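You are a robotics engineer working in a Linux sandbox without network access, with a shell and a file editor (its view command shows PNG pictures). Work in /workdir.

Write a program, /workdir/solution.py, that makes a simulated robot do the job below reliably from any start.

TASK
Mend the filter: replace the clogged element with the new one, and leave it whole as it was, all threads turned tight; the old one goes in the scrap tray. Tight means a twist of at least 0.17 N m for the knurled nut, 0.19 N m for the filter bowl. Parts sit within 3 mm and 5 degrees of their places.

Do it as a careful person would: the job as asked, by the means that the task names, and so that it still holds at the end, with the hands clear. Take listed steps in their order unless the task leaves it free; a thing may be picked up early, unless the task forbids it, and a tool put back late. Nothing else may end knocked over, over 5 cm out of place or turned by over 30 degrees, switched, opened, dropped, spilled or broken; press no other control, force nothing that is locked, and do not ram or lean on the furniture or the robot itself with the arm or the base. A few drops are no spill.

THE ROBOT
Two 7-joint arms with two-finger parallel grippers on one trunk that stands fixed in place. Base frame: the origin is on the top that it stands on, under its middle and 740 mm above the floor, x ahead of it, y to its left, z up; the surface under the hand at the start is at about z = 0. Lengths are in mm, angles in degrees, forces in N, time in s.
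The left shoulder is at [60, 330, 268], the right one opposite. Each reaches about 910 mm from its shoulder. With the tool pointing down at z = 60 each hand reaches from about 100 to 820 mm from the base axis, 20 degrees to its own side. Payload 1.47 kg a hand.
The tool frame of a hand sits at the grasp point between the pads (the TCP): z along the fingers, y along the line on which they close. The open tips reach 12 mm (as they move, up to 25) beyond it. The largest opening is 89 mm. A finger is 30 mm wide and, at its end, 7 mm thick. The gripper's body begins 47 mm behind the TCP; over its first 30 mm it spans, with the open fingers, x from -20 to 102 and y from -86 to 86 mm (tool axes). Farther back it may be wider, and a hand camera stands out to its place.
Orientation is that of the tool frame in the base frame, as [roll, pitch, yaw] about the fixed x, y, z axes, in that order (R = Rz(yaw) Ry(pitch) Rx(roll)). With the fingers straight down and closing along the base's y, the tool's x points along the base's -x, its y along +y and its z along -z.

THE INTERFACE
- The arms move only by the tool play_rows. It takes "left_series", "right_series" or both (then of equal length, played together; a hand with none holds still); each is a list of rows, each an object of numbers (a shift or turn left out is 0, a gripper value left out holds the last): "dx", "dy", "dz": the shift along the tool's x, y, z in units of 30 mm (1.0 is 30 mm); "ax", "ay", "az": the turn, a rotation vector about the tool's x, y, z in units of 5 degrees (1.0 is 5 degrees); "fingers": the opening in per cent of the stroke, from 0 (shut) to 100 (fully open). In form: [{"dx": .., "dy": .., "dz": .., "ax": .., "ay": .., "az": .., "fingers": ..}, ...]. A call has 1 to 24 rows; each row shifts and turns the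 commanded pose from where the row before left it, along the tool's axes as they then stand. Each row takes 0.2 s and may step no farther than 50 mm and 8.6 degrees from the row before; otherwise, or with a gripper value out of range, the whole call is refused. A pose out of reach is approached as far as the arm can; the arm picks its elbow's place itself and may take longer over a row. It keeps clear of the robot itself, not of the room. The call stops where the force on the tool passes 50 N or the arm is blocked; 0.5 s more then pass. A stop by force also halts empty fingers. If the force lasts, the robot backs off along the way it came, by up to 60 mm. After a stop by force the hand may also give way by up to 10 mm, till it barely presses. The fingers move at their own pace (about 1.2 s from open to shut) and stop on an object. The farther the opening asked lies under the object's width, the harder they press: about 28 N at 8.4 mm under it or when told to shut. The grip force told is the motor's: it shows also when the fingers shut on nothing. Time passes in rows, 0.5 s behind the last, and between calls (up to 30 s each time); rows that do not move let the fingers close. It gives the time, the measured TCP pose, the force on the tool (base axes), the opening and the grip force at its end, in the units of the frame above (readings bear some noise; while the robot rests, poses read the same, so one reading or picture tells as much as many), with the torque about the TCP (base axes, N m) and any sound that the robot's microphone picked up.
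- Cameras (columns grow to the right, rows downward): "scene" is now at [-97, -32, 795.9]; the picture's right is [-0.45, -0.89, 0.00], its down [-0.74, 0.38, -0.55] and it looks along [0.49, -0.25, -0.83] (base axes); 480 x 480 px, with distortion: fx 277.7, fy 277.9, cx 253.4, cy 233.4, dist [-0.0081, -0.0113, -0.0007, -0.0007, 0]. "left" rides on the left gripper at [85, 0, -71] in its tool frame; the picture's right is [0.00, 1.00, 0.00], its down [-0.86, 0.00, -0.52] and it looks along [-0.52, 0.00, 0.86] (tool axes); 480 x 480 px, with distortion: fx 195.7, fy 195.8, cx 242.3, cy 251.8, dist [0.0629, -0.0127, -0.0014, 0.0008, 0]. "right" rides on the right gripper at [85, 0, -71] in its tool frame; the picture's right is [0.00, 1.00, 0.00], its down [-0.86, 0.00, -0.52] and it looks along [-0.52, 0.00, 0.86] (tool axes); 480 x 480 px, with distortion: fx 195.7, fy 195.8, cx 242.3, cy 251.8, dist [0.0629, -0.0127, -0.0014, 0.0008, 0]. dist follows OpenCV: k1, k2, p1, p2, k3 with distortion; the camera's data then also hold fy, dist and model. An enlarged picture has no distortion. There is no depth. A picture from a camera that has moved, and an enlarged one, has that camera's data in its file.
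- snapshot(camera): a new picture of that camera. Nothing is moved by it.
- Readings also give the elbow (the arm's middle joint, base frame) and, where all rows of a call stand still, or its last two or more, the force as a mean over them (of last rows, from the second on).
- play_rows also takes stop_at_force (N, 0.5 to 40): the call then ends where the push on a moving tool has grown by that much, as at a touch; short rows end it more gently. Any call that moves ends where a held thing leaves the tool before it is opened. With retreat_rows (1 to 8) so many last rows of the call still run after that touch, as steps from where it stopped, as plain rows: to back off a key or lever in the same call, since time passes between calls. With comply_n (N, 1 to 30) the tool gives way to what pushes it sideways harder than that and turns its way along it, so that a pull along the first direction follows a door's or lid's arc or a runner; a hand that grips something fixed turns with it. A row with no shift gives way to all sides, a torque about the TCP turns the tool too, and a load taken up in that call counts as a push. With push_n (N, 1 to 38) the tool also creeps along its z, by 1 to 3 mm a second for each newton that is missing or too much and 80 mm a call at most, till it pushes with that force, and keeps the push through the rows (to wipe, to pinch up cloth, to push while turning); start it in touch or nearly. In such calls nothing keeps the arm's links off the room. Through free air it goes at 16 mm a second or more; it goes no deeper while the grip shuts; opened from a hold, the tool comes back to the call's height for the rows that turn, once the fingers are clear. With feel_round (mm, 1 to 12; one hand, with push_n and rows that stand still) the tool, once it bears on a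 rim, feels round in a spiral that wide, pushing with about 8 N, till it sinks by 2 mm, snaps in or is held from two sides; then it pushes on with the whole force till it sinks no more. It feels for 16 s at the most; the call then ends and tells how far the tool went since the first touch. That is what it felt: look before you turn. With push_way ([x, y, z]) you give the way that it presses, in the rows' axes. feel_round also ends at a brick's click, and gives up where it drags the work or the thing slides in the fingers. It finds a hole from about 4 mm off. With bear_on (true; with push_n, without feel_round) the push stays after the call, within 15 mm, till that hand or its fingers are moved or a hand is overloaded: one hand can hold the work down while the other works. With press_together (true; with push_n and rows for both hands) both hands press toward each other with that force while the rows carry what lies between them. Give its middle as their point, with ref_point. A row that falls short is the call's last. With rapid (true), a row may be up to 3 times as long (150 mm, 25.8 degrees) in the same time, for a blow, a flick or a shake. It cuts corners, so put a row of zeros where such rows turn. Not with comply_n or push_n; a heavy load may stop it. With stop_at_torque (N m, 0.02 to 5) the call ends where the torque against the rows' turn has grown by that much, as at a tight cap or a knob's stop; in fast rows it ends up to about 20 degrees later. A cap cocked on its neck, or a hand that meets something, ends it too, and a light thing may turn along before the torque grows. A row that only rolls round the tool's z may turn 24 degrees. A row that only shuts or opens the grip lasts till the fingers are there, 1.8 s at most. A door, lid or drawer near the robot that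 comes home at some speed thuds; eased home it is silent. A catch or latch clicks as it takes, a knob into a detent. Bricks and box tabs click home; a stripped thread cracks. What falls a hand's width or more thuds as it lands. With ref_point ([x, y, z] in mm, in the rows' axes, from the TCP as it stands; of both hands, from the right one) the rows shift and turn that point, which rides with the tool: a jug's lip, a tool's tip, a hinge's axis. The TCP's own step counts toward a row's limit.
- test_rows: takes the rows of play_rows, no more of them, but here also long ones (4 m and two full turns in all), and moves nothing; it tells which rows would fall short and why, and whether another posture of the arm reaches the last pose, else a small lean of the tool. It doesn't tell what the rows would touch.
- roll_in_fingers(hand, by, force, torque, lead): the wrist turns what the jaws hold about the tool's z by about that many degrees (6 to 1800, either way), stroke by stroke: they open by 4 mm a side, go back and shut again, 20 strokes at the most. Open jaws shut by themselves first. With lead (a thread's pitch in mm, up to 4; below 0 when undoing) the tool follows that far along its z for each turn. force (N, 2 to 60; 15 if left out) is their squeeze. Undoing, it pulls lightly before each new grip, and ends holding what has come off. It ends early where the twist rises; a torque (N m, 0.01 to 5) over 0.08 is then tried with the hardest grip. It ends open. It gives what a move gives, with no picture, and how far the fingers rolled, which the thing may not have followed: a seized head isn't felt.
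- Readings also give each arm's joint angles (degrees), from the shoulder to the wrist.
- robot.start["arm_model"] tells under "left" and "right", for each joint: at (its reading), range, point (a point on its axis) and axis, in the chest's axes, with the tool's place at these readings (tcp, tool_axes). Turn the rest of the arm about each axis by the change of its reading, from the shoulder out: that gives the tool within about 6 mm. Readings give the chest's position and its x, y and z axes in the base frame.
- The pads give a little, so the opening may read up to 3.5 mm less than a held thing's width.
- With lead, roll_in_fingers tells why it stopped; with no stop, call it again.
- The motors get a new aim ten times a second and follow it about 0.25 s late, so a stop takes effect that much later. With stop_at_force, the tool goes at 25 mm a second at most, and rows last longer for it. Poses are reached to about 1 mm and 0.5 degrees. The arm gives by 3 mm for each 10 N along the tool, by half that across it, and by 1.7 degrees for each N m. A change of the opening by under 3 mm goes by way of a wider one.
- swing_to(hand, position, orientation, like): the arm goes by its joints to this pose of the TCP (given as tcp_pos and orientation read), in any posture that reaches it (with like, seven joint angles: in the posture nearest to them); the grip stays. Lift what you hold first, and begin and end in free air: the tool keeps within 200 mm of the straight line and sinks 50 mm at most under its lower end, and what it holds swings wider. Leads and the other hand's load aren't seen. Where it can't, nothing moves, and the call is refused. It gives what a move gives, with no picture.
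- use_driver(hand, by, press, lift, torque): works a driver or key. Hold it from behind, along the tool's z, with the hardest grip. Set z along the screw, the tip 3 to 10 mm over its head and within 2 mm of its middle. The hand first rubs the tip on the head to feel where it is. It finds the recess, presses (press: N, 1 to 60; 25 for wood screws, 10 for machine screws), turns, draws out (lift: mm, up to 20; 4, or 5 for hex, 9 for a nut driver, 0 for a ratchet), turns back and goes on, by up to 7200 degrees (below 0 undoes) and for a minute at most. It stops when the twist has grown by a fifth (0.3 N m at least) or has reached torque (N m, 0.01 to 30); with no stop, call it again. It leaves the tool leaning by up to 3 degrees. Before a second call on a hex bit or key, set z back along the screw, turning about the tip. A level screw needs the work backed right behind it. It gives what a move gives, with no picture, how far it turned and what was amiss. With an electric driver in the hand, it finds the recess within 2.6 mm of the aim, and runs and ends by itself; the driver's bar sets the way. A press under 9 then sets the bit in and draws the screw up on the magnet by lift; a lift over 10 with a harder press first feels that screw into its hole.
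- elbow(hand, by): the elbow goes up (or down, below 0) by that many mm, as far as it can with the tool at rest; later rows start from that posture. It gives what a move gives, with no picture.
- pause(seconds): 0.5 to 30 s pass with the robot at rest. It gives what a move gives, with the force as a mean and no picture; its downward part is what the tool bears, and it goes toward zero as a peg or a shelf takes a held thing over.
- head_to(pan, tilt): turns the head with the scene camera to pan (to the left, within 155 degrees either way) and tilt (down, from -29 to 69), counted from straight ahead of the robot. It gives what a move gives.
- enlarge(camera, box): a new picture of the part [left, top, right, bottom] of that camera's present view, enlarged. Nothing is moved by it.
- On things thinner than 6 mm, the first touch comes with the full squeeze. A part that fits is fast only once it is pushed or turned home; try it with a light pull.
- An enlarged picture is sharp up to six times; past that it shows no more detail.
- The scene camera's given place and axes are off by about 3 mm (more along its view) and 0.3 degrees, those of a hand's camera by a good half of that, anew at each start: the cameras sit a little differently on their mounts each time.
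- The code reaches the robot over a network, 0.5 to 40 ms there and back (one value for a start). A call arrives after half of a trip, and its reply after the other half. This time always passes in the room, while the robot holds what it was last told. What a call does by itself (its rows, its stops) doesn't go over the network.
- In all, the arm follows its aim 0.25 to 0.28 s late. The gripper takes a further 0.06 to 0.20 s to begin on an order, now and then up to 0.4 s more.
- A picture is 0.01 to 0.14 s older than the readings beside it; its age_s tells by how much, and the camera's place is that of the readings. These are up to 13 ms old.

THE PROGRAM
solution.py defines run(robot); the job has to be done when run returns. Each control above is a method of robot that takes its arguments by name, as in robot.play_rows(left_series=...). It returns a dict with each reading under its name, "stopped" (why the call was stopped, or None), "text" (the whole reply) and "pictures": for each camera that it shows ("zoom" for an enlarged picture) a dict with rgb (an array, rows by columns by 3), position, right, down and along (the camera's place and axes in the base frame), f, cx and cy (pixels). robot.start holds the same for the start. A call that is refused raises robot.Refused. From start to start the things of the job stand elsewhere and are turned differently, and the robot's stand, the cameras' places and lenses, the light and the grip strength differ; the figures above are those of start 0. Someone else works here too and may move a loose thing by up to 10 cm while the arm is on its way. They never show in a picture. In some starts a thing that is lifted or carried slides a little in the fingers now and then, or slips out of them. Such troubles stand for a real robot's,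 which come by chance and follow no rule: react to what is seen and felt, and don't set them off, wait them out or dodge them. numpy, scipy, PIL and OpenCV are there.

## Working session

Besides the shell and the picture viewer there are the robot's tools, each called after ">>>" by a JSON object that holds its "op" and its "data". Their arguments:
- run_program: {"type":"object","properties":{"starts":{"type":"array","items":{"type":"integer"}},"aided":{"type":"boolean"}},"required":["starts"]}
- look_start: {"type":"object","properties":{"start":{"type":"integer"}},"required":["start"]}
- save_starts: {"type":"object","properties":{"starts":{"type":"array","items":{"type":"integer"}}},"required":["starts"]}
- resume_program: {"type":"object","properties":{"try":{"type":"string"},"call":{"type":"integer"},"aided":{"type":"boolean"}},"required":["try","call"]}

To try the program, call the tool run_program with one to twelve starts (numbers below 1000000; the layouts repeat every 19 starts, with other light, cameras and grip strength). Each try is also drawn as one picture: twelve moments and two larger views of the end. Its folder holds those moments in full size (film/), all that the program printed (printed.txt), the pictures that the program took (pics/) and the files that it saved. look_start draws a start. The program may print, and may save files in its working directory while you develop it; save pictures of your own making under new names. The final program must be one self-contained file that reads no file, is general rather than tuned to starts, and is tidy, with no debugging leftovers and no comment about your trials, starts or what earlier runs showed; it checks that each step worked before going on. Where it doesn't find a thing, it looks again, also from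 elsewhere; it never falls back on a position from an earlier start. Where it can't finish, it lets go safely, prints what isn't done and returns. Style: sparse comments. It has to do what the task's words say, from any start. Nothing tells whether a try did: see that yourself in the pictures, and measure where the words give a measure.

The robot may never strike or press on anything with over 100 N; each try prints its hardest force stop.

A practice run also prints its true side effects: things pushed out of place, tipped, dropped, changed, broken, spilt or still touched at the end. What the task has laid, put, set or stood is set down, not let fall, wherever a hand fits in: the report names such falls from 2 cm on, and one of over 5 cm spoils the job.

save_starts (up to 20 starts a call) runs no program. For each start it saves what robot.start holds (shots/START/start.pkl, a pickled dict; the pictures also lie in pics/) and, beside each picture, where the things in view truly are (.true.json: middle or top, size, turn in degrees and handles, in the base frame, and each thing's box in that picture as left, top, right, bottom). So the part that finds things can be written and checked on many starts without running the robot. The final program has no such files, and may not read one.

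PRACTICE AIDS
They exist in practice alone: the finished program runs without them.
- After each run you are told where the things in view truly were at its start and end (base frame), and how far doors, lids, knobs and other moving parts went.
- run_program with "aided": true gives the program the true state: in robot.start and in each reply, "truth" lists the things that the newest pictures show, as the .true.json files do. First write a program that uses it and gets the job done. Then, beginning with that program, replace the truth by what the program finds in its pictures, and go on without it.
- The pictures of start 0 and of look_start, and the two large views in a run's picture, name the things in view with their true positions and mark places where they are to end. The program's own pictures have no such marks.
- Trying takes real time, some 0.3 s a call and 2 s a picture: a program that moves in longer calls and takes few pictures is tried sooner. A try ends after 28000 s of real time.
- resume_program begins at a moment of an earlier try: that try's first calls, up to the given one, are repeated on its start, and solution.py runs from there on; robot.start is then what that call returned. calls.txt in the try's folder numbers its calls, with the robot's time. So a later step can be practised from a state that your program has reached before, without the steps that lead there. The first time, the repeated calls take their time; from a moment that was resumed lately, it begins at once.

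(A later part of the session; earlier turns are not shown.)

```bash
cd /workdir && cat src/a_vision.py
```

```text
"""Replace the element of the filter, with the right arm and the camera on its hand."""
from collections import namedtuple
from functools import lru_cache, partial
from operator import attrgetter

import cv2
import numpy as np
from scipy import ndimage
from scipy.optimize import least_squares
from scipy.spatial.transform import Rotation

X, Y, UP = np.eye(3)
LEVEL = np.array([X, Y])

# seat: height of the part's foot in the whole filter; bite: how far the finger tips reach below its top;
# circles: radius, height and facing (1 up, -1 down) of its round edges.
Kind = namedtuple("Kind", "name radius height colour seat bite circles")
BOWL = Kind("filter bowl", 28.0, 86.0, "dark", 34.0, 50.0,
            ((29.2, 1.3, -1), (24.5, 1.5, -1), (28.4, 17.0, 1), (25.0, 16.7, 1), (26.4, 85.5, 1)))
NUT = Kind("knurled nut", 12.4, 15.0, "brass", 93.0, 12.0,
           ((6.9, 0.0, -1), (3.5, 0.0, -1), (12.4, 4.0, -1), (12.25, 14.7, 1), (3.5, 14.7, 1)))
DISC = Kind("blue end disc", 18.5, 9.0, "blue", 84.0, 7.5,
            ((18.5, 0.7, -1), (4.0, 0.0, -1), (18.25, 9.0, 1), (4.0, 9.0, 1)))
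OLD = Kind("clogged element", 18.0, 50.0, "dark", 34.0, 24.0,
           ((18.0, 0.0, -1), (10.0, 0.0, -1), (18.0, 50.0, 1), (10.0, 50.0, 1)))
NEW = OLD._replace(name="new element")
TRAY_SIZE, TRAY_HEIGHT, TRAY_FLOOR = (120.0, 90.0), 30.0, 4.0
ROD_TOP = 104.0
FINGER_ROW = 282

Pose = namedtuple("Pose", "foot axis")
# An upright box of half that length and width, grown by a radius; with a wall, it is hollow.
Solid = namedtuple("Solid", "centre yaw half radius height wall", defaults=[np.inf])


def unit(v):
    return v / np.linalg.norm(v, axis=-1, keepdims=True)


def heading(degrees):
    return np.array([np.cos(np.radians(degrees)), np.sin(np.radians(degrees)), 0.0])


def bearing(v):
    return np.degrees(np.arctan2(v[1], v[0]))


def at(xy, z):
    return np.array([xy[0], xy[1], z], float)


def apart(a, b):
    return np.linalg.norm(np.asarray(a)[..., :2] - np.asarray(b)[..., :2], axis=-1)


def middle(kind, pose):
    return pose.foot + kind.height / 2 * pose.axis


def is_lying(pose):
    return abs(pose.axis[2]) < 0.7


def outside(solid, points):
    """How far the points are outside the solid's outline, seen from above; below 0 inside."""
    axes = np.array([heading(solid.yaw), heading(solid.yaw + 90)])[:, :2]
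    off = abs((points[..., :2] - solid.centre[:2]) @ axes.T) - solid.half
    return np.linalg.norm(np.maximum(off, 0), axis=-1) + np.minimum(off.max(-1), 0) - solid.radius


def clearance(solid, points):
    distance = outside(solid, points)
    return np.max([distance, -distance - solid.wall, points[:, 2] - solid.height], axis=0).min()


def solid_of(kind, pose):
    if is_lying(pose):
        centre = middle(kind, pose)
        return Solid(centre, bearing(pose.axis), (kind.height / 2, kind.radius), 0, centre[2] + kind.radius)
    return Solid(pose.foot, 0, (0, 0), kind.radius, middle(kind, pose)[2] + kind.height / 2)


def score_of(fit):
    return fit[1]


def ring(radius, count=12):
    return radius * np.array([heading(a) for a in np.arange(count) * 360 / count])


def lattice(span, step):
    ticks = np.arange(-span, span + 0.01, step)
    return np.stack(np.meshgrid(ticks, ticks), -1).reshape(-1, 2)


def sample(image, uv):
    flat = np.nan_to_num(uv, nan=-9.0).reshape(-1, 2)
    return ndimage.map_coordinates(image, flat.T[::-1], order=1).reshape(uv.shape[:-1])


def ramp(value, low, high):
    return np.clip((value - low) / (high - low), 0, 1)


class Camera:
    """A camera's lens and place; mount corrects the place, in mm along the camera's axes."""

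    def __init__(self, picture, mount=np.zeros(3)):
        self.focal = np.array([picture["f"], picture.get("fy", picture["f"])])
        self.centre = np.array([picture["cx"], picture["cy"]])
        self.dist = np.asarray(picture.get("dist", np.zeros(5)), float)
        self.axes = np.array([picture[k] for k in ("right", "down", "along")], float)
        self.eye = np.asarray(picture["position"], float) + mount @ self.axes
        self.size = picture["rgb"].shape[0]

    def project(self, points):
        local = (points - self.eye) @ self.axes.T
        depth = np.where(local[..., 2] > 10, local[..., 2], np.nan)
        x, y = local[..., 0] / depth, local[..., 1] / depth
        k1, k2, p1, p2, k3 = self.dist
        r2 = x * x + y * y
        gain = np.where(r2 < 3.5, 1 + r2 * (k1 + r2 * (k2 + r2 * k3)), np.nan)
        return self.centre + self.focal * np.stack([x * gain + 2 * p1 * x * y + p2 * (r2 + 2 * x * x),
                                                    y * gain + p1 * (r2 + 2 * y * y) + 2 * p2 * x * y], -1)

    def on_level(self, uv, z):
        """The points at height z that these pixels show."""
        flat = ((np.asarray(uv, float) - self.centre) / self.focal).reshape(-1, 1, 2)
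        rays = np.c_[cv2.undistortPoints(flat, np.eye(3), self.dist)[:, 0], np.ones(len(flat))] @ self.axes
        return self.eye + rays * (z - self.eye[2]) / np.minimum(rays[:, 2:], -1e-3)

    def scale(self, point):
        """Pixels for each mm at that point."""
        return self.focal[0] / max((point - self.eye) @ self.axes[2], 10)

    def contour(self, points, tangents):
        uv = self.project(points)
        along = unit(self.project(points + 0.1 * tangents) - uv + 1e-9)
        return uv, np.nan_to_num(along[..., ::-1] * [1, -1])


class View(Camera):
    """A picture with the colour and edge maps that the finders use."""

    def __init__(self, picture, white=None, mount=np.zeros(3)):
        super().__init__(picture, mount)
        rgb = cv2.GaussianBlur(picture["rgb"].astype(np.float32), (0, 0), 0.8) + 4
        self.white = np.median(rgb[:FINGER_ROW].reshape(-1, 3), axis=0) if white is None else white
        rgb = (rgb / self.white).astype(np.float32)
        rgb /= np.percentile(rgb[:FINGER_ROW].max(2), 70)
        light = rgb.mean(2)
        red, green, blue = np.log(rgb).transpose(2, 0, 1)
        tint = np.maximum(abs(red - green), abs(blue - green))
        self.colour = {
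            "warmth": red - blue,
            "blue": ramp(blue - red, 0.25, 0.6) * ramp(green - red, 0.0, 0.15),
            "brass": (ramp(green - blue, 0.15, 0.4) * ramp(red - green, -0.1, 0.0) * ramp(red - green, 0.7, 0.5)
                      * ramp(light, 0.25, 0.4)),
            "red": ramp(red - green, 0.45, 0.7),
            "dark": ramp(light, 0.68, 0.48) * ramp(tint, 0.45, 0.3),
        }
        soft = cv2.GaussianBlur(np.sqrt(rgb), (0, 0), 0.7)
        gx, gy = (cv2.Sobel(soft, cv2.CV_32F, i, 1 - i) / 8 for i in (1, 0))
        self.xx, self.xy, self.yy = (gx * gx).mean(2), (gx * gy).mean(2), (gy * gy).mean(2)
        slope = np.sqrt(self.xx + self.yy)
        grain = max(float(np.percentile(slope, 35)), 0.001)
        self.colour["plain"] = ((slope < 2.5 * grain + 0.005) & (light > 0.5)).astype(float)
        self.colour["plain"][FINGER_ROW:] = 0
        total = self.xx + self.yy + (2.5 * grain + 0.002) ** 2
        self.cos2, self.sin2 = (self.xx - self.yy) / total, 2 * self.xy / total

    def read(self, colour, points):
        return sample(self.colour[colour], self.project(points))

    def agreement(self, uv, normals):
        """How well the picture's edges run along a contour, from -1 to 1 for each point."""
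        nx, ny = normals[..., 0], normals[..., 1]
        return sample(self.cos2, uv) * (nx * nx - ny * ny) + sample(self.sin2, uv) * 2 * nx * ny

    def nearest_edges(self, uv, normals, reach):
        steps = np.arange(-reach, reach + 0.01, 0.25)
        line = uv[:, None] + steps[:, None] * normals[:, None]
        nx, ny = normals.T[:, :, None]
        across = np.sqrt(abs(sample(self.xx, line) * nx * nx + 2 * sample(self.xy, line) * nx * ny
                             + sample(self.yy, line) * ny * ny))
        best = np.argmax(across * (1 - 0.3 * (steps / reach) ** 2), axis=1)
        found = line[np.arange(len(uv)), best]
        weight = np.clip(self.agreement(found, normals), 0, 1) ** 2
        weight[(best == 0) | (best == len(steps) - 1) | np.isnan(found).any(1)] = 0
        return np.nan_to_num(found), weight

    def blobs(self, colour, least=6):
        """The pixels of each patch of that colour ahead of the fingers."""
        labels, count = ndimage.label(self.colour[colour][:FINGER_ROW] > 0.5)
        patches = (np.argwhere(labels == i + 1)[:, ::-1] for i in range(count))
        return [patch for patch in patches if len(patch) >= least]


def sideways(pose, eye):
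    """Unit vectors across the axis: toward the eye, and to its side."""
    to_eye = eye - pose.foot
    toward = unit(to_eye - (to_eye @ pose.axis) * pose.axis + 1e-6)
    return toward, np.cross(pose.axis, toward)


def grazing_angle(kind, pose, eye):
    distance = (eye - pose.foot) @ sideways(pose, eye)[0]
    return np.arccos(kind.radius / max(distance, kind.radius))


def flanks(kind, pose, eye):
    """Points and tangents of the part's two straight edges, and which of them the eye sees."""
    (toward, side), graze = sideways(pose, eye), grazing_angle(kind, pose, eye)
    line = pose.foot + np.linspace(0.3, 0.85, int(np.clip(kind.height / 5, 2, 10)))[:, None] * kind.height * pose.axis
    points = np.vstack([line + kind.radius * (np.cos(a) * toward + np.sin(a) * side) for a in (-graze, graze)])
    return points, np.tile(pose.axis, (len(points), 1)), np.full(len(points), graze > 0)


def outline(kind, pose, eye):
    """Points and tangents of all the part's edges, and which of them the eye sees."""
    (toward, side), graze = sideways(pose, eye), max(grazing_angle(kind, pose, eye), 0.2)
    level, edges = (eye - pose.foot) @ pose.axis, [flanks(kind, pose, eye)]
    for radius, height, facing in kind.circles:
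        count = 40 if radius > 5 else 16
        a = ((np.arange(count) + 0.5) / count * 2 - 1)[:, None] * np.pi
        edges.append((pose.foot + height * pose.axis + radius * (np.cos(a) * toward + np.sin(a) * side),
                      np.cos(a) * side - np.sin(a) * toward,
                      (abs(a[:, 0]) < graze) & (radius > kind.radius - 2) | (facing * (level - height) >= 0)))
    return tuple(map(np.concatenate, zip(*edges)))


def hidden_by(kind, pose, eye, points):
    way = points[:, None] + np.arange(1, 40, 2)[:, None] * unit(eye - points)[:, None] - pose.foot
    level = way @ pose.axis
    off = np.linalg.norm(way - level[..., None] * pose.axis, axis=-1)
    return ((level > 0) & (level < kind.height) & (off < kind.radius + 0.5)).any(1)


def stack_outline(xy, eye):
    """The edges of the nut and the disc in their seats."""
    nut = Pose(at(xy, NUT.seat), UP)
    a, b = outline(NUT, nut, eye), outline(DISC, Pose(at(xy, DISC.seat), UP), eye)
    return np.vstack([a[0], b[0]]), np.vstack([a[1], b[1]]), np.r_[a[2], b[2] & ~hidden_by(NUT, nut, eye, b[0])]


def edge_scores(view, edges, shifts=np.zeros((1, 3))):
    """How well the edges lie on those of the picture, for each shift."""
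    points, tangents, shown = edges
    normals = view.contour(points[shown], tangents[shown])[1]
    return view.agreement(view.project(points[shown] + shifts[:, None]), normals).mean(1)


def fit_edges(view, model, start, spread, reaches=(1.6, 0.9, 0.6)):
    """The values near start for which the edges model(values) fit the picture, and their score."""
    values = start = np.asarray(start, float)
    for reach in reaches:
        points, tangents, shown = model(values)
        uv, normals = view.contour(points, tangents)
        scale = view.scale(points.mean(0))
        found, weight = view.nearest_edges(uv, normals, max(reach * scale, 1.5))
        weight = np.sqrt(weight) * shown / max(0.15 * scale, 0.5)

        def misfit(v):
            off = ((view.project(model(v)[0]) - found) * normals).sum(1)
            return np.r_[np.nan_to_num(off) * weight, (v - start) / spread]

        values = least_squares(misfit, values, loss="cauchy", x_scale=spread, max_nfev=15).x
    return values, float(edge_scores(view, model(values))[0])


def fit_part(view, kind, pose, ways, span, pivot=UP, swing=(0,)):
    """Fit a part that may be shifted along the ways, by span along the first two, and swung about the pivot."""
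    centre = middle(kind, pose)

    def posed(values):
        axis = Rotation.from_rotvec(values[0] * pivot, degrees=True).apply(pose.axis)
        return Pose(centre + values[1:] @ ways - kind.height / 2 * axis, axis)

    steps = lattice(span, max(0.5, 1.3 / view.scale(centre), span / 24))
    steps = np.pad(steps, ((0, 0), (0, len(ways) - 2)))
    scores = np.array([edge_scores(view, outline(kind, posed(np.r_[a, 0 * steps[0]]), view.eye), steps @ ways)
                       for a in swing])
    turn, step = np.unravel_index(np.argmax(scores), scores.shape)
    values, score = fit_edges(view, lambda v: outline(kind, posed(v), view.eye),
                              np.r_[swing[turn], steps[step]], np.full(len(ways) + 1, 3.0))
    return posed(values), score


def fit_stack(view, xy, span):
    steps = lattice(span, max(0.5, 1.3 / view.scale(at(xy, NUT.seat))))
    best = np.argmax(edge_scores(view, stack_outline(xy, view.eye), steps @ LEVEL))
    return fit_edges(view, lambda v: stack_outline(v, view.eye), xy[:2] + steps[best], np.array([3.0, 3.0]))


def coloured_points(kind, pose, eye):
    """Points at which the eye sees the part's own colour."""
    toward, side = sideways(pose, eye)
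    steepness = unit(eye - middle(kind, pose)) @ pose.axis
    circle = ring(1)[:, :2] @ np.array([toward, side])
    front = circle[[-2, -1, 0, 1, 2]]
    if kind is BOWL:
        return pose.foot + np.vstack([27 * circle + 12 * pose.axis, 28 * front + 8 * pose.axis])
    low = min(height for radius, height, _ in kind.circles if radius > kind.radius - 2)
    if abs(steepness) < 0.45:
        return pose.foot + np.vstack([kind.radius * front + h * pose.axis for h in (low + 2, kind.height - 2)])
    return pose.foot + 0.76 * kind.radius * circle + (kind.height if steepness > 0 else low) * pose.axis


def looks_like(view, kind, pose):
    """Whether the colours are the part's own; an element shows pleats, brown ones if it is clogged."""
    own = coloured_points(kind, pose, view.eye)
    if kind in (OLD, NEW):
        toward, side = sideways(pose, view.eye)
        front = ring(1, 36)[np.arange(-4, 5), :2] @ np.array([toward, side])
        from_aside = unit(view.eye - middle(kind, pose)) @ toward > 0.2
        radius, heights = (17, range(10, 41, 5)) if from_aside else (-10, range(30, 45, 3))
        pleats = pose.foot + np.vstack([radius * front + h * pose.axis for h in heights])
        if (np.median(view.read("warmth", pleats)) - np.median(view.read("warmth", own)) > 0.29) != (kind is OLD):
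            return False
        if is_lying(pose) and view.agreement(*view.contour(pleats, pose.axis)).mean() < 0.2:
            return False
    if kind is BOWL and is_lying(pose) and edge_scores(view, flanks(kind, pose, view.eye))[0] < 0.22:
        return False
    return view.read(kind.colour, own).mean() > 0.25


def fit_resting(view, kind, pose, span):
    return fit_part(view, kind, pose, LEVEL, span, UP, range(-9, 10, 3) if is_lying(pose) else (0,))


def best_resting(view, kind, guesses):
    """Of the guesses, the pose that explains the most edges, if any fits well."""
    fits = [(pose, (score - 0.4) * outline(kind, pose, view.eye)[2].sum())
            for pose, score in (fit_resting(view, kind, guess, 6) for guess in guesses)
            if score > (0.44 if is_lying(pose) else 0.52) and looks_like(view, kind, pose)]
    return max(fits, key=score_of)[0] if fits else None


def tumbled_poses(kind, centre, floor):
    """A part with its colour over centre, lying every way and upside down where that differs; in groups."""
    sided, height = kind in (BOWL, NUT), 9 if kind is BOWL else kind.height / 2
    lying = [[Pose(at(centre, floor + kind.radius) - height * heading(a), heading(a))
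              for a in range(start, start + 60, 12)] for start in range(0, 360 if sided else 180, 60)]
    return lying + [[Pose(at(centre, floor + kind.height), -UP)]] * sided


def guess_part(view, kind, floor_at, may_rest, tumbled=False):
    """Rough poses of the part in a wide picture, with their scores, the likeliest first."""
    def best_shift(pose):
        colour = view.read(kind.colour, coloured_points(kind, pose, view.eye) + steps[:, None]).mean(1)
        colour *= may_rest(kind, Pose(pose.foot + steps, pose.axis))
        likely = np.argsort(-colour)[:150]
        scores = edge_scores(view, outline(kind, pose, view.eye), steps[likely]) * np.minimum(2 * colour[likely], 1)
        return Pose(pose.foot + steps[likely[np.argmax(scores)]], pose.axis), scores.max()

    guesses = []
    for patch in view.blobs(kind.colour):
        centre = view.on_level(patch.mean(0), min(kind.height / 2, 25))[0]
        area = len(patch) / (view.scale(centre) * 2 * kind.radius) ** 2
        steps = lattice(4 + min(kind.height, 60) * 0.6, max(1.5, 1.5 / view.scale(centre))) @ LEVEL
        if 0.05 < area < 5 and may_rest(kind, Pose(centre + steps, UP)).any():
            floor = floor_at(centre)
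            groups = [[Pose(at(centre, floor), UP)]] + (tumbled_poses(kind, centre, floor) if tumbled else [])
            guesses += [max(map(best_shift, poses), key=score_of) for poses in groups]
    return sorted((guess for guess in guesses if score_of(guess) > 0.2), key=score_of, reverse=True)


def guess_filter(views):
    """Places where the views show brass over blue over dark at the filter's heights, the likeliest first."""
    places = lattice(400, 3) @ LEVEL + [300, -200, 0]
    places = places[places[:, 0] > 50]
    score = np.zeros(len(places))
    for view in views:
        brass, blue, dark = (view.read(colour, places[:, None] + ring(radius) + z * UP).mean(1) for
                             colour, radius, z in (("brass", 9, 106), ("blue", 17, 89), ("dark", 27, 46)))
        score += np.cbrt((brass + 0.05) * (blue + 0.02) * (dark + 0.05))
    guesses = []
    for _ in range(3):
        guesses.append(places[np.argmax(score), :2])
        score[apart(places, guesses[-1]) < 40] = 0
    return guesses


def filter_body(view, xy):
    """The filter's block, hoses, lugs, neck and rod; the blue hoses show how it is turned."""
    along, across = np.meshgrid(np.r_[-72:-53:3, 54:73:3], np.r_[-4:5:2])
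    yaw = max(range(180), key=lambda a: view.read("blue", at(xy, 17) + along[..., None] * heading(a)
                                                  + across[..., None] * heading(a + 90)).mean())
    return [Solid(xy, yaw, *shape) for shape in (((35, 35), 0, 34), ((75, 0), 8, 26), ((11, 58), 0, 9),
                                                 ((0, 0), 26, 46), ((0, 0), 4, ROD_TOP))]


def find_tray(view):
    """The red tray, if the whole of it shows."""
    for patch in sorted(view.blobs("red", 100), key=len, reverse=True):
        rim = view.on_level(cv2.convexHull(patch.astype(np.int32))[:, 0], TRAY_HEIGHT)
        centre, sides, yaw = cv2.minAreaRect(rim[:, :2].astype(np.float32))
        if np.allclose(sorted(sides, reverse=True), TRAY_SIZE, atol=22):
            return Solid(np.array(centre), yaw + 90 * (sides[0] < sides[1]), np.divide(TRAY_SIZE, 2), 0, TRAY_HEIGHT, 5)
    return None


class Bench:
    """A map of the bare bench. What lies beyond it is taken to rise from its edge."""
    STEP, CORNER, SHAPE = 4.0, np.array([-100.0, -800.0]), (320, 230)

    def __init__(self, views, fixtures):
        rows, columns = np.indices(self.SHAPE)
        self.points = np.dstack([columns * self.STEP + self.CORNER[0], rows * self.STEP + self.CORNER[1], 0 * rows])
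        bare = np.zeros(self.SHAPE, bool)
        for view in views:
            labels = ndimage.label(self.depth(view.read("plain", self.points) > 0.5) > 18)[0]
            for xy in fixtures:
                near = np.bincount(labels[apart(self.points, xy) < 160], minlength=labels.max() + 1)
                near[0] = 0
                bare |= self.depth(near[labels] <= max(0.3 * near.max(), 100)) <= 18
        self.room = self.depth(bare)
        distance = np.min([apart(self.points, xy) for xy in fixtures], axis=0)
        self.ground = self.depth(ndimage.binary_fill_holes(bare | (distance < 100)))
        self.beyond = self.depth(self.depth(self.depth(~bare & (distance >= 65)) <= 90) <= 90)

    def depth(self, mask):
        return ndimage.distance_transform_edt(np.pad(mask, 1, mode="edge"))[1:-1, 1:-1] * self.STEP

    def read(self, image, points):
        cells = (np.asarray(points)[..., :2] - self.CORNER) / self.STEP
        return sample(image, np.clip(cells, 0, np.array(self.SHAPE[::-1]) - 1))
```

```bash
cd /workdir && cat src/b_arm.py
```

```text
class Setback(Exception):
    """A step went wrong in a way that another try may mend."""


class Slip(Setback):
    """The held part is gone."""


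class Stuck(Exception):
    """The job can't go on."""


def attitude(yaw, lean=0.0):
    """Fingers down, camera toward yaw; a lean lowers the camera's side."""
    return Rotation.from_euler("xyz", [180, 0, yaw], degrees=True) * Rotation.from_euler("y", -lean, degrees=True)


def wrapped(degrees):
    return (degrees + 180) % 360 - 180


def tip_reach(opening):
    """How far the finger tips stand beyond the TCP."""
    return np.sqrt(55 ** 2 - (opening / 2 - 9) ** 2) - 30


@lru_cache
def hand_points(opening):
    """Points on the fingers, the body, the camera and the wrist, in the tool frame."""
    tip, half = tip_reach(opening), opening / 2
    # Plates from x to x and from y to y, on both sides, at z.
    plates = [(-15, 15, half, half + out, tip - back) for out, back in ((7, 0), (15, 12), (22, 40), (34, 55), (47, 70))]
    plates += [(-20, 30, 0, 52, -47), (75, 102, 0, 15, -66), (-56, -30, 0, 19, -80), (80, 113, 0, 15, -85),
               (38, 80, 0, 6, -97), (-32, 38, 0, 52, -100), (-60, 60, 0, 60, -180), (-65, 65, 0, 65, -250)]
    return np.array([(x, side * y, z) for x0, x1, y0, y1, z in plates for side in (-1, 1)
                     for x in np.linspace(x0, x1, 6) for y in np.linspace(y0, y1, 5)])


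class Chain:
    """An arm's joints, from the robot's own model of them."""

    def __init__(self, model, chest):
        self.rest, self.axes = np.array(model["at"]), unit(np.array(model["axis"]))
        self.points, self.tcp = np.array(model["point"]) + chest, np.array(model["tcp"]) + chest
        self.tool = np.array(model["tool_axes"]).T
        # Keep off the joints' stops, and off the straight shoulder and wrist.
        self.limits = np.array(model["range"], float).T + [[7], [-7]]
        self.limits[1, 1], self.limits[0, 5] = -8, 15

    def frames(self, angles):
        turn, shift, points = np.eye(3), np.zeros(3), []
        for point, spin in zip(self.points, self.axes * np.radians(angles - self.rest)[:, None]):
            points.append(turn @ point + shift)
            turn = turn @ cv2.Rodrigues(spin)[0]
            shift = points[-1] - turn @ point
        return turn @ self.tcp + shift, turn @ self.tool, np.array(points)

    def posture(self, tcp, yaw, lean):
        """Joint angles that keep the right elbow up, in from the wall and off the trunk; and how strained they are."""
        wanted = attitude(yaw, lean).as_matrix()
        azimuth = bearing(tcp - 250 * wanted[:, 2] - self.points[0])
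        inward = heading(azimuth + 90)
        # In rows the elbow follows the wrist's turn by about this much.
        drift = 0.5 * np.clip(azimuth - yaw - 10, -100, 100) * inward

        def misfit(angles):
            place, turn, points = self.frames(angles)
            elbow = points[3] - points[0]
            mast = apart(np.linspace(points[3], points[4], 6), (0, 0)).min()
            room = np.array([(elbow - drift)[1] - 35, elbow[2] - 150, np.hypot(*points[3, :2]) - 180,
                             3 * (mast - 120), 5 * (165 - angles[3]), 40 * (169 - angles[3])])
            return np.r_[place - tcp, 200 * (turn - wanted).ravel(),
                         0.01 * ((elbow - drift) @ inward - 135), 0.03 * np.minimum(room, 0)]

        guess = np.clip([azimuth - 50, -35, 50, 140, 20, 70, azimuth - yaw], *(self.limits + [[1], [-1]]))
        found = least_squares(misfit, guess, bounds=self.limits, xtol=1e-4, ftol=1e-4, max_nfev=60)
        return found.x, np.linalg.norm(found.fun)


class Arm:
    """One arm. It keeps the commanded pose, from which the rows count."""
    STROKE = 89.0

    def __init__(self, robot, side):
        self.robot, self.side, self.reply = robot, side, robot.start
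        self.chain = Chain(robot.start["arm_model"][side], robot.start["chest position"])
        self.shoulder = at(self.chain.points[0], 0)
        self.holding = False
        self.take_measured_pose()
        picture = robot.start["pictures"][side]
        back = self.attitude.inv()
        self.lens = {**picture, **{key: back.apply(picture[key]) for key in ("right", "down", "along")},
                     "position": back.apply(picture["position"] - self.position)}

    def reading(self, name):
        return np.array(self.reply[f"{self.side}_{name}"], float)

    @property
    def position(self):
        return self.reading("tcp_pos")

    @property
    def attitude(self):
        return Rotation.from_euler("xyz", self.reading("orientation"), degrees=True)

    @property
    def stopped(self):
        return self.reply["stopped"] or ""

    def to_base(self, pose):
        return Pose(self.position + self.attitude.apply(pose.foot), self.attitude.apply(pose.axis))

    def to_tool(self, pose):
        back = self.attitude.inv()
        return Pose(back.apply(pose.foot - self.position), back.apply(pose.axis))

    def azimuth(self, point):
        return bearing(at(point, 0) - self.shoulder)

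    def take_measured_pose(self):
        self.aim, self.turn = self.position, self.attitude
        about = self.azimuth(self.aim) - self.reading("joint angles")[6]
        self.yaw = about + wrapped(bearing(self.turn.apply(Y)) + 90 - about)
        self.lean = np.degrees(np.arctan2(-self.turn.apply(X)[2], -self.turn.apply(UP)[2]))

    def path(self, target, yaw, lean, point=np.zeros(3), step=35.0, turns=(8.0, 8.0)):
        """Stations (TCP, yaw, lean) on which a point of the tool goes round the shoulder to the target."""
        start = self.aim + self.turn.apply(point), self.yaw, self.lean
        ends = np.array([[self.azimuth(p), apart(p, self.shoulder), p[2], *angles]
                         for p, *angles in (start, (target, yaw, lean))])
        change = abs(ends[1] - ends[0])
        length = np.linalg.norm([np.radians(change[0]) * ends[:, 1].max(), change[1], change[2]])
        count = int(np.ceil(max(1, length / step, np.hypot(*change[3:] / turns) - 0.01)))
        return [(at(self.shoulder + reach * heading(azimuth), z) - attitude(*angles).apply(point), *angles)
                for azimuth, reach, z, *angles in np.linspace(*ends, count + 1)[1:]]

    def rows(self, stations):
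        rows, place, turn = [], self.aim, self.turn
        for target, yaw, lean in stations:
            shift = turn.inv().apply(target - place) / 30
            spin = (turn.inv() * attitude(yaw, lean)).as_rotvec(degrees=True) / 5
            parts = int(np.ceil(max(np.linalg.norm(spin) / 1.7, np.linalg.norm(shift) / 1.6, 1)))
            for _ in range(parts):
                rows.append(dict(zip(("dx", "dy", "dz", "ax", "ay", "az"), (np.r_[shift, spin] / parts).tolist())))
                shift = Rotation.from_rotvec(-5 * spin / parts, degrees=True).apply(shift)
            place, turn = target, attitude(yaw, lean)
        return rows

    def play(self, rows, **options):
        """Play rows; True if they all ran."""
        for i in range(0, len(rows), 24):
            self.reply = self.robot.play_rows(**{f"{self.side}_series": rows[i:i + 24]}, **options)
            if self.stopped or "out of reach" in self.reply["text"]:
                return False
        return True

    def check(self, went_well=True):
        """Raise if the part is lost or the last move was cut short."""
        if not went_well:
            self.take_measured_pose()
        if self.holding and (self.reading("opening") < self.holding - 5 or self.reading("finger_force") < 5
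                             or "left the tool" in self.stopped):
            self.open(self.holding + 10)
            raise Slip("the part slipped out of the fingers")
        if not went_well:
            raise Setback(f"the arm was held up ({self.stopped or 'out of reach'})")

    def move(self, target, yaw=None, lean=None, point=np.zeros(3), step=35.0, **options):
        """Bring a point of the tool to the target by rows; False if a force or torque asked for ended that."""
        yaw, lean = self.yaw if yaw is None else yaw, self.lean if lean is None else lean
        stations = self.path(target, yaw, lean, point, step)
        arrived = self.play(self.rows(stations), **options)
        if arrived:
            self.aim, self.turn, self.yaw, self.lean = stations[-1][0], attitude(yaw, lean), yaw, lean
        elif "row's line" in self.stopped and abs(yaw - self.yaw) + abs(lean - self.lean) < 1:
            way = unit(stations[-1][0] - self.aim)
            self.aim, self.turn = self.aim + way * ((self.position - self.aim) @ way), attitude(yaw, lean)
        else:
            self.take_measured_pose()
        self.check(arrived or "asked" in self.stopped)
        return arrived

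    def swing(self, target, yaw, lean=0.0, step=130.0):
        """Go by the joints, in hops so short that the tool stays on its path; by rows where a hop is refused."""
        turns = 3000 / (30 + max(abs(lean), abs(self.lean))), 20.0
        for tcp, *angles in self.path(target, yaw, lean, step=step, turns=turns):
            try:
                self.reply = self.robot.swing_to(hand=self.side, position=tcp.tolist(),
                                                 orientation=attitude(*angles).as_euler("xyz", degrees=True).tolist(),
                                                 like=self.chain.posture(tcp, *angles)[0].tolist())
            except self.robot.Refused:
                self.move(tcp, *angles)
                continue
            self.aim, self.turn, (self.yaw, self.lean) = tcp, attitude(*angles), angles
            self.check(not self.stopped)

    def can_reach(self, target):
        rows = self.rows(self.path(target, self.yaw, self.lean))
        return "every row is in reach" in self.robot.test_rows(**{f"{self.side}_series": rows})["text"]

    def roll(self, degrees):
        """Turn about the fingers' axis, anticlockwise from above."""
        count = int(np.ceil(abs(degrees) / 23.5))
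        if count:
            self.check(self.play([{"az": float(-degrees / count / 5)}] * count))
        self.yaw += degrees
        self.turn = self.turn * Rotation.from_euler("z", -degrees, degrees=True)

    def feel_down(self):
        """Feel round for the hole and push the held part down it."""
        self.play([{}] * 2, push_n=10.0, feel_round=4.0, push_way=self.turn.inv().apply(-UP).tolist())
        self.take_measured_pose()
        self.check()

    def wipe(self, shift):
        """Move sideways while pressing down lightly."""
        self.play(self.rows(self.path(self.aim + shift, self.yaw, self.lean, step=3.0)), push_n=4.0)
        self.take_measured_pose()

    def twist(self, torque, pitch):
        """Screw on what the fingers hold, and let go; True if the twist rose to that torque."""
        self.holding = False
        self.reply = self.robot.roll_in_fingers(hand=self.side, by=60, force=30, torque=torque, lead=pitch)
        self.take_measured_pose()
        return "rose to the torque" in self.stopped

    def open(self, opening):
        self.holding = False
        if not self.play([{"fingers": min(100.0, 100 * opening / self.STROKE)}]):
            self.take_measured_pose()

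    def shut(self, width):
        """Close the fingers; True if they stop on a thing of that width."""
        self.play([{"fingers": 0.0}])
        for _ in range(3):
            if self.reading("opening") < width + 1 and self.reading("finger_force") > 12:
                break
            self.play([{}] * 2)
        self.holding = -4 < self.reading("opening") - width < 3 and width
        return bool(self.holding)

    def snapshot(self):
        return self.robot.snapshot(camera=self.side)["pictures"][self.side]

    def zoom(self, points):
        """An enlarged picture that takes in these points."""
        camera = Camera(self.lens)
        uv = camera.project(self.attitude.inv().apply(points - self.position))
        uv = uv[np.isfinite(uv).all(1)]
        if not len(uv):
            raise Setback("the camera doesn't see that place")
        half = np.clip(np.ptp(uv, axis=0).max() / 2 + 3, 45, camera.size / 2 - 1)
        centre = np.clip((uv.min(0) + uv.max(0)) / 2, half, camera.size - half)
        box = np.r_[centre - half, centre + half].round().astype(int).tolist()
        return self.robot.enlarge(camera=self.side, box=box)["pictures"]["zoom"]
```

```bash
cd /workdir && sed -n 1,340p src/c_job.py
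```

```text
# start: height of the foot where the thread takes; tight: the twist that the job asks for.
Thread = namedtuple("Thread", "pitch start tight")
THREADS = {NUT: Thread(1.0, 99.3, 0.17), BOWL: Thread(2.0, 40.3, 0.19)}
# The wrist's angle, from the arm's direction to the camera's, at the two ends of a stroke.
WOUND, UNWOUND = 105.0, -87.0
WRISTS, LEANS = range(-130, 151, 10), (0, 10, 20, 30)
# Between these two leans the hand tips a part by a quarter turn.
TIP_FROM, TIP_TO = 40.0, -50.0
CRUISE = 122.0
SURVEY = ((at((330, -290), 330), -10.0), (at((300, -110), 330), 20.0),
          (at((290, -400), 330), -10.0), (at((340, 20), 330), 30.0))

Stance = namedtuple("Stance", "cost tcp yaw lean opening")


def hull(kind, pose, margin):
    toward, side = sideways(pose, pose.foot + [1.0, 2.0, 3.0])
    circle = ring(kind.radius + margin)[:, :2] @ np.array([toward, side])
    return np.vstack([pose.foot + circle + h * pose.axis for h in (-margin / 2, kind.height + margin / 2)])


def width_of(kind):
    return 2 * kind.radius


def grasp_point(kind, pose, yaw, lean):
    """The TCP for a grip across the part, with the pads' corners clear of what it rests on."""
    centre, tilt = middle(kind, pose), np.radians(abs(lean))
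    half = kind.radius if is_lying(pose) else kind.height / 2
    above = max(0 if is_lying(pose) else half - kind.bite + 10, 1.5 - half + 10 * np.cos(tilt) + 15 * np.sin(tilt))
    return centre + above * UP - (tip_reach(width_of(kind)) - 10) * attitude(yaw, lean).apply(UP)


class Job:
    def __init__(self, robot):
        self.robot = robot
        self.arm, self.idle_arm = Arm(robot, "right"), Arm(robot, "left")
        self.white, self.mount = None, np.zeros(3)
        self.axis = self.body = self.tray = self.bench = None
        # The poses of the parts on the bench, and the heights of those on the filter.
        self.loose = {}
        self.fitted = {kind: kind.seat for kind in (OLD, DISC, NUT, BOWL)}
        # The part last gripped, and its pose in the tool frame.
        self.held = self.hold = self.misreading = None
        # Spots that weren't free, and stances that didn't work.
        self.taken, self.failed, self.stance, self.setbacks = [], [], None, 0

    # Looking

    def look(self):
        view = View(self.arm.snapshot(), self.white, self.mount)
        self.white = view.white
        return view

    def look_at(self, kind, pose, margin):
        return View(self.arm.zoom(hull(kind, pose, margin)), self.white, self.mount)

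    def survey(self):
        left, aside = self.idle_arm, at((400, 320), 430)
        left.move(aside, left.yaw + left.azimuth(aside) - left.azimuth(left.aim), 0.0)
        self.rise(320.0)
        self.arm.swing(SURVEY[0][0], self.arm.yaw + 20)
        views = []
        for target, yaw in SURVEY:
            self.rise(260.0)
            self.arm.swing(target, yaw)
            views.append(self.look())
            trays = [tray for tray in map(find_tray, views) if tray is not None]
            if len(views) > 1 and trays and any(map(self.measure_filter, guess_filter(views))):
                self.tray = trays[0]
                self.bench = Bench(views, [self.axis, self.tray.centre])
                guesses = [guess for view in views for guess in guess_part(view, NEW, self.floor_at, self.may_rest)]
                if guesses:
                    self.loose[NEW] = max(guesses, key=score_of)[0]
                return
        raise Stuck("the filter or the scrap tray wasn't found")

    def measure_filter(self, guess):
        """Look at the nut from four sides; that gives the filter's axis and the camera's true place."""
        arm, azimuth = self.arm, self.arm.azimuth(guess)
        self.rise(260.0)
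        arm.swing(at(guess, 260), azimuth)
        xy, score = fit_stack(self.look_at(DISC, Pose(at(guess, 95), UP), 25), guess, 14)
        if score < 0.25:
            return False
        overhead, equations, values, weights = self.look(), [], [], []
        for wrist, back in ((-85, 0), (10, 0), (95, 60), (110, 0)):
            arm.swing(at(xy - back * heading(azimuth - wrist)[:2], 165), azimuth - wrist)
            view = View(arm.zoom(hull(DISC, Pose(at(xy, 93), UP), 12)), self.white)
            seen, score = fit_stack(view, xy, 7)
            slant = (seen - view.eye[:2]) / (view.eye[2] - 105)
            equations.append(np.c_[np.eye(2), -(view.axes[:, :2] + view.axes[:, 2:] * slant).T])
            values.append(seen)
            weights += [score / 0.25 if score > 0.3 else 0.0] * 2
        if np.count_nonzero(weights) < 6:
            return False
        weights = np.r_[weights, [0.4] * 3]
        found = np.linalg.lstsq(np.vstack(equations + [np.eye(5)[2:]]) * weights[:, None],
                                np.concatenate(values + [np.zeros(3)]) * weights, rcond=None)[0]
        self.axis, self.mount = found[:2], found[2:]
        self.body = filter_body(overhead, self.axis)
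        return True

    def floor_at(self, xy):
        return TRAY_FLOOR if outside(self.tray, xy) < 0 else 0.0

    def may_rest(self, kind, pose):
        """Whether a loose part can be there: clear of the filter's block and hoses, and on the bench."""
        centre, bench = middle(kind, pose), self.bench
        reach = min(kind.radius, kind.height / 2) if is_lying(pose) else kind.radius
        clear = np.minimum(*(outside(solid, centre) for solid in self.body[:2])) > 0.6 * reach
        if kind is NEW and not is_lying(pose):
            return clear & (bench.read(bench.beyond, centre) < 70) & (apart(centre, (0, 0)) > 70)
        return clear & (bench.read(bench.ground, centre) > 3)

    def spot_part(self, kind, view, last, tumbled):
        """The part's pose, if this wide view and an enlargement of it show the part."""
        guesses = guess_part(view, kind, self.floor_at, self.may_rest, tumbled)
        guesses = [pose for pose, _ in sorted(guesses, key=lambda fit: apart(fit[0].foot, last) / 2000 - fit[1])]
        for _ in range(4):
            if not guesses:
                break
            centre = middle(kind, guesses[0])
            pose = best_resting(self.look_at(kind, guesses[0], 22), kind,
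                                [guess for guess in guesses if apart(middle(kind, guess), centre) < 30])
            if pose is not None and self.may_rest(kind, pose):
                return pose
            guesses = [guess for guess in guesses if apart(middle(kind, guess), centre) >= 30]
        return None

    def find_on_rod(self, kind):
        """Look whether the part is on the filter, and note at what height."""
        arm, start = self.arm, Pose(at(self.axis, kind.seat + 6), UP)
        for wrist in (10, 100, -70):
            self.travel(at(self.axis, 170), arm.azimuth(self.axis) - wrist, 0.0, arm.STROKE)
            view = self.look_at(kind, start, 14)
            pose, score = fit_part(view, kind, start, np.array([UP, sideways(start, view.eye)[1]]), 9)
            if score > 0.42 and apart(pose.foot, self.axis) < 3 and looks_like(view, kind, pose):
                self.fitted[kind] = max(pose.foot[2], kind.seat)
                self.loose.pop(kind, None)
                return True
        return False

    def locate(self, kind):
        """Look for a part, first where it was last, then from other places."""
        arm, known = self.arm, self.loose.get(kind, Pose(at(self.axis, 0) + 100 * Y, UP))
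        last, tumbled = middle(kind, known), known.axis[2] < 0.7
        if kind is self.held and apart(last, self.axis) < 30 and self.find_on_rod(kind):
            return
        azimuth = np.clip(arm.azimuth(last), -25, 60)
        near = arm.shoulder + np.clip(apart(last, arm.shoulder), 280, 440) * heading(azimuth)
        stands = [(at(near, z), azimuth - wrist) for wrist, z in ((0, 215), (80, 250), (-70, 250))]
        stands.sort(key=lambda stand: -round((last - near) @ heading(stand[1]) / 80))
        stands = [stands[(self.setbacks + i) % 3] for i in range(3)]
        for i, (target, yaw) in enumerate(stands + list(SURVEY) + stands):
            self.travel(target, yaw, 0.0, arm.STROKE)
            pose = self.spot_part(kind, self.look(), last, tumbled or i > 2 or self.setbacks > 2)
            if pose is not None:
                self.loose[kind] = pose
                return
        if kind is not self.held or not self.find_on_rod(kind):
            raise Stuck(f"the {kind.name} wasn't found")

    def locate_tray(self):
        arm = self.arm
        for wrist, back in ((0, 70), (80, 80), (-70, 80), (0, 0), (110, 130), (-80, 130)):
            yaw = arm.azimuth(self.tray.centre) - wrist
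            stand = at(self.tray.centre, 0) - back * heading(yaw)
            reach = np.clip(apart(stand, arm.shoulder), 240, 450)
            self.travel(at(arm.shoulder + reach * heading(max(arm.azimuth(stand), -35)), 270), yaw, 0.0)
            tray = find_tray(self.look())
            if tray is not None:
                self.tray = tray
                return
        raise Stuck("the scrap tray wasn't found")

    def see_hold(self):
        """The held part's pose in the tool frame as the camera sees it, or None."""
        arm, kind = self.arm, self.held
        pose, across = arm.to_base(self.hold), arm.attitude.apply(Y)
        view = self.look_at(kind, pose, 10)
        ray = unit(middle(kind, pose) - view.eye)
        aside = unit(np.cross(across, ray))
        seen, score = fit_part(view, kind, pose, np.array([aside, across, ray]), 2.5, across)
        if score < 0.6:
            slid, span = Pose(pose.foot - kind.bite / 3 * UP, pose.axis), 9 + 0.4 * kind.bite
            view = self.look_at(kind, slid, span + 5)
            on_rod = apart(pose.foot, self.axis) < 6 and pose.foot[2] < ROD_TOP
            ways, swing = ([UP, across], [0]) if on_rod else ([aside, ray, across], range(-40, 41, 4))
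            moved = fit_part(view, kind, slid, np.array(ways), span, across, swing)[0]
            moved, better = fit_part(view, kind, moved, np.array([aside, across, ray]), 2, across)
            if better > score + 0.05 + 0.005 * np.linalg.norm(moved.foot - seen.foot):
                seen, score = moved, better
        return arm.to_tool(seen) if score > 0.35 else None

    def measure_hold(self, fresh=False):
        """Follow a slide in the fingers. A fresh grip is known, and shows how far the picture's reading is off."""
        seen = self.see_hold()
        if seen is None:
            return False
        seen = Pose(*(np.array(seen) * [1, 0, 1] - self.misreading))
        change = np.array(seen) - self.hold
        if fresh and np.linalg.norm(change[0]) < 4 and np.linalg.norm(change[1]) < 0.05:
            self.misreading = change
        elif np.linalg.norm(change[0]) > 1.5 or np.linalg.norm(change[1]) > 0.035:
            self.hold = Pose(seen.foot, unit(seen.axis))
        return True

    # Planning

    def crowding(self, stance, things):
        """Zero where the hand has room all round; it grows as the hand comes near things."""
        points = stance.tcp + attitude(stance.yaw, stance.lean).apply(hand_points(stance.opening))
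        beyond = self.bench.read(self.bench.beyond, points)
        gaps = np.array([np.where(beyond > 0, (points[:, 2] - 1.5 * beyond) / 1.8, 99).min()]
                        + [clearance(thing, points) for thing in things])
        failures = sum(apart(stance.tcp, other.tcp) < 30 and abs(stance.yaw - other.yaw) < 25 for other in self.failed)
        return (np.maximum(22 - gaps, 0) ** 2 + 60 * np.clip(4 - gaps, 0, 7) ** 2).sum() + 2000 * failures

    def strain(self, tcp, yaw, lean):
        return sum(30 * self.arm.chain.posture(place, yaw, lean)[1] ** 2 for place in np.linspace(tcp, at(tcp, 160), 3))

    def things_beside(self, kind):
        poses = {**self.loose, **{other: Pose(at(self.axis, z), UP) for other, z in self.fitted.items()}}
        return self.body + [self.tray] + [solid_of(other, pose) for other, pose in poses.items() if other is not kind]

    def ranked(self, kind, stances):
        """The three stances for work on the part that leave hand and arm most room."""
        things = self.things_beside(kind)
        stances, best = [stance._replace(cost=stance.cost + self.crowding(stance, things)) for stance in stances], []
        for stance in sorted(stances, key=attrgetter("cost")):
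            if len(best) > 2 and stance.cost > best[2].cost:
                break
            if not any(stance[2:4] == other[2:4] and apart(stance.tcp, other.tcp) < 20 for other in best):
                best.append(stance._replace(cost=stance.cost + self.strain(*stance[1:4])))
                best.sort(key=attrgetter("cost"))
        return best[:3]

    def bearings(self, xy, leans, wrists=WRISTS):
        """Yaws and leans for work at a place, each with a cost."""
        azimuth = self.arm.azimuth(xy)
        return [(0.2 * abs(wrist - 10) + 3 * abs(lean - leans[0]) + 4 * max(-80 - wrist, wrist - 130, 0),
                 azimuth - wrist, lean) for lean in leans for wrist in wrists]

    def grip_bearings(self, kind, pose):
        """The yaws and leans for gripping a loose part; those from which it can be stood up cost least."""
        if is_lying(pose):
            azimuth, found = self.arm.azimuth(pose.foot), []
            for way in (1, -1):
                wrist = wrapped(azimuth - bearing(way * pose.axis))
                if WRISTS[0] <= wrist <= WRISTS[-1]:
                    found += [(900 + 3 * lean, azimuth - wrist, lean) for lean in LEANS]
                    found += [(0, azimuth - wrist, TIP_FROM)] * (kind is not OLD and (way > 0 or kind not in THREADS))
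            return found
        if pose.axis[2] < 0:
            return self.bearings(pose.foot, [TIP_FROM]) + [(900 + cost, *rest) for cost, *rest in
                                                           self.bearings(pose.foot, LEANS)]
        if kind in THREADS:
            return [(cost + 10 * lean, yaw, lean) for cost, yaw, lean in self.bearings(pose.foot, LEANS)]
        return self.bearings(pose.foot, [lean for lean in LEANS if lean >= self.least_lean(kind)])

    def gripping(self, kind, pose, bearings):
        """Stances for a grip; where room is short the fingers open less, and take the part off their middle."""
        return [Stance(cost + extra, grasp_point(kind, pose, yaw, lean) + shift * heading(yaw), yaw, lean,
                       width_of(kind) + slack) for cost, yaw, lean in bearings
                for extra, slack, shift in ((0, 22, 0), (400, 11, 0), (700, 11, 7), (700, 11, -7))]

    def placing(self, spot, floor, lean, wrists=WRISTS):
        return [Stance(cost, self.over(spot, floor + 3, yaw, lean), yaw, lean, width_of(self.held) + 18)
                for cost, yaw, lean in self.bearings(spot, [lean], wrists)]

    def parking(self, spot, lean):
        """Stances for setting the held part on the bench; if it will lie, there must be room to tip it up later."""
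        kind, stances = self.held, []
        if not is_lying(Pose(None, attitude(0, lean).apply(self.hold.axis))):
            return self.placing(spot, 0.0, lean)
        for stance in self.placing(spot, 0.0, lean, WRISTS[::3]):
            foot, axis = attitude(stance.yaw, lean).apply(self.hold)
            pose = Pose(stance.tcp + foot, axis)
            bearings = [found for found in self.grip_bearings(kind, pose) if found[2] == TIP_FROM]
            costs = [grip.cost for grip in self.ranked(kind, self.gripping(kind, pose, bearings)[::4])]
            stances.append(stance._replace(cost=stance.cost + min(costs, default=3000)))
        return stances

    def least_lean(self, kind):
        """The old element is gripped with the lean that the arm needs to reach down into the tray."""
        if kind is not OLD:
            return 0
        place = at(self.tray.centre, 40)
        return min(LEANS, key=lambda lean: 3 * lean + self.strain(place, self.arm.azimuth(place), lean))

    def choose_spot(self, kind, lean):
        """A bare place on the bench, near the filter, with room for the hand."""
        spots = lattice(400, 10) @ LEVEL + at(self.axis, 0)
        reach = apart(spots, self.arm.shoulder)
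        cost = apart(spots, self.axis) + 20 * np.maximum(kind.radius + 30 - self.bench.read(self.bench.room, spots), 0)
        cost += 5 * (np.maximum(300 - reach, 0) + np.maximum(reach - 460, 0) + np.maximum(170 - spots[:, 0], 0))
        cost += 5 * np.maximum(self.axis[1] + 60 - spots[:, 1], 0)
        cost += 0.5 * self.bench.read(self.bench.beyond, spots[:, None] + ring(110)).mean(1)
        others = [(self.axis, 230 if kind is BOWL else 140), (self.tray.centre, 130)] + [(xy, 70) for xy in self.taken]
        others += [(pose.foot, 125 if BOWL in (kind, other) else 80) for other, pose in self.loose.items()
                   if other is not kind]
        for xy, distance in others:
            cost += 6 * np.maximum(distance - apart(spots, xy), 0)
        best = []
        while len(best) < 8 and cost.min() < min(best, key=score_of, default=(None, np.inf))[1]:
            spot = spots[np.argmin(cost)]
            best.append((spot, cost.min() + self.ranked(kind, self.parking(spot, lean))[0].cost))
            cost[apart(spots, spot) < 55] = np.inf
        return min(best, key=score_of)[0]

    # Moving

    def cruise(self, lean):
        """The TCP's height at which the hand and its load pass over all things, even if the load slides."""
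        turn = attitude(0, lean)
        lowest = turn.apply(hand_points(0.0))[:, 2].min()
        if self.arm.holding:
            slide = np.clip(self.held.bite - 12, 0, 24)
            lowest = min(lowest, turn.apply(hull(self.held, self.hold, 0))[:, 2].min() - slide)
        return CRUISE + 12 * (BOWL in self.fitted) - lowest

    def rise(self, z):
        """Go straight up: by rows out of close quarters, then by the joints, which keeps the elbow in."""
        arm = self.arm
        if arm.aim[2] < z - 2 and "blocked" not in arm.stopped:
            arm.move(at(arm.aim, min(z, arm.aim[2] + 20)), step=10.0)
        if arm.aim[2] < z - 2:
            arm.swing(at(arm.aim, z), arm.yaw, arm.lean, step=70.0)

    def travel(self, tcp, yaw, lean, opening=None):
        """Go over all things to a place above tcp."""
        arm = self.arm
        z = max(map(self.cruise, np.linspace(arm.lean, lean, 5)))
        self.rise(z)
        if opening is not None and abs(opening - arm.reading("opening")) > 3:
            arm.open(opening)
        # With the fingers raised the arm has little room, so it travels with them down.
```

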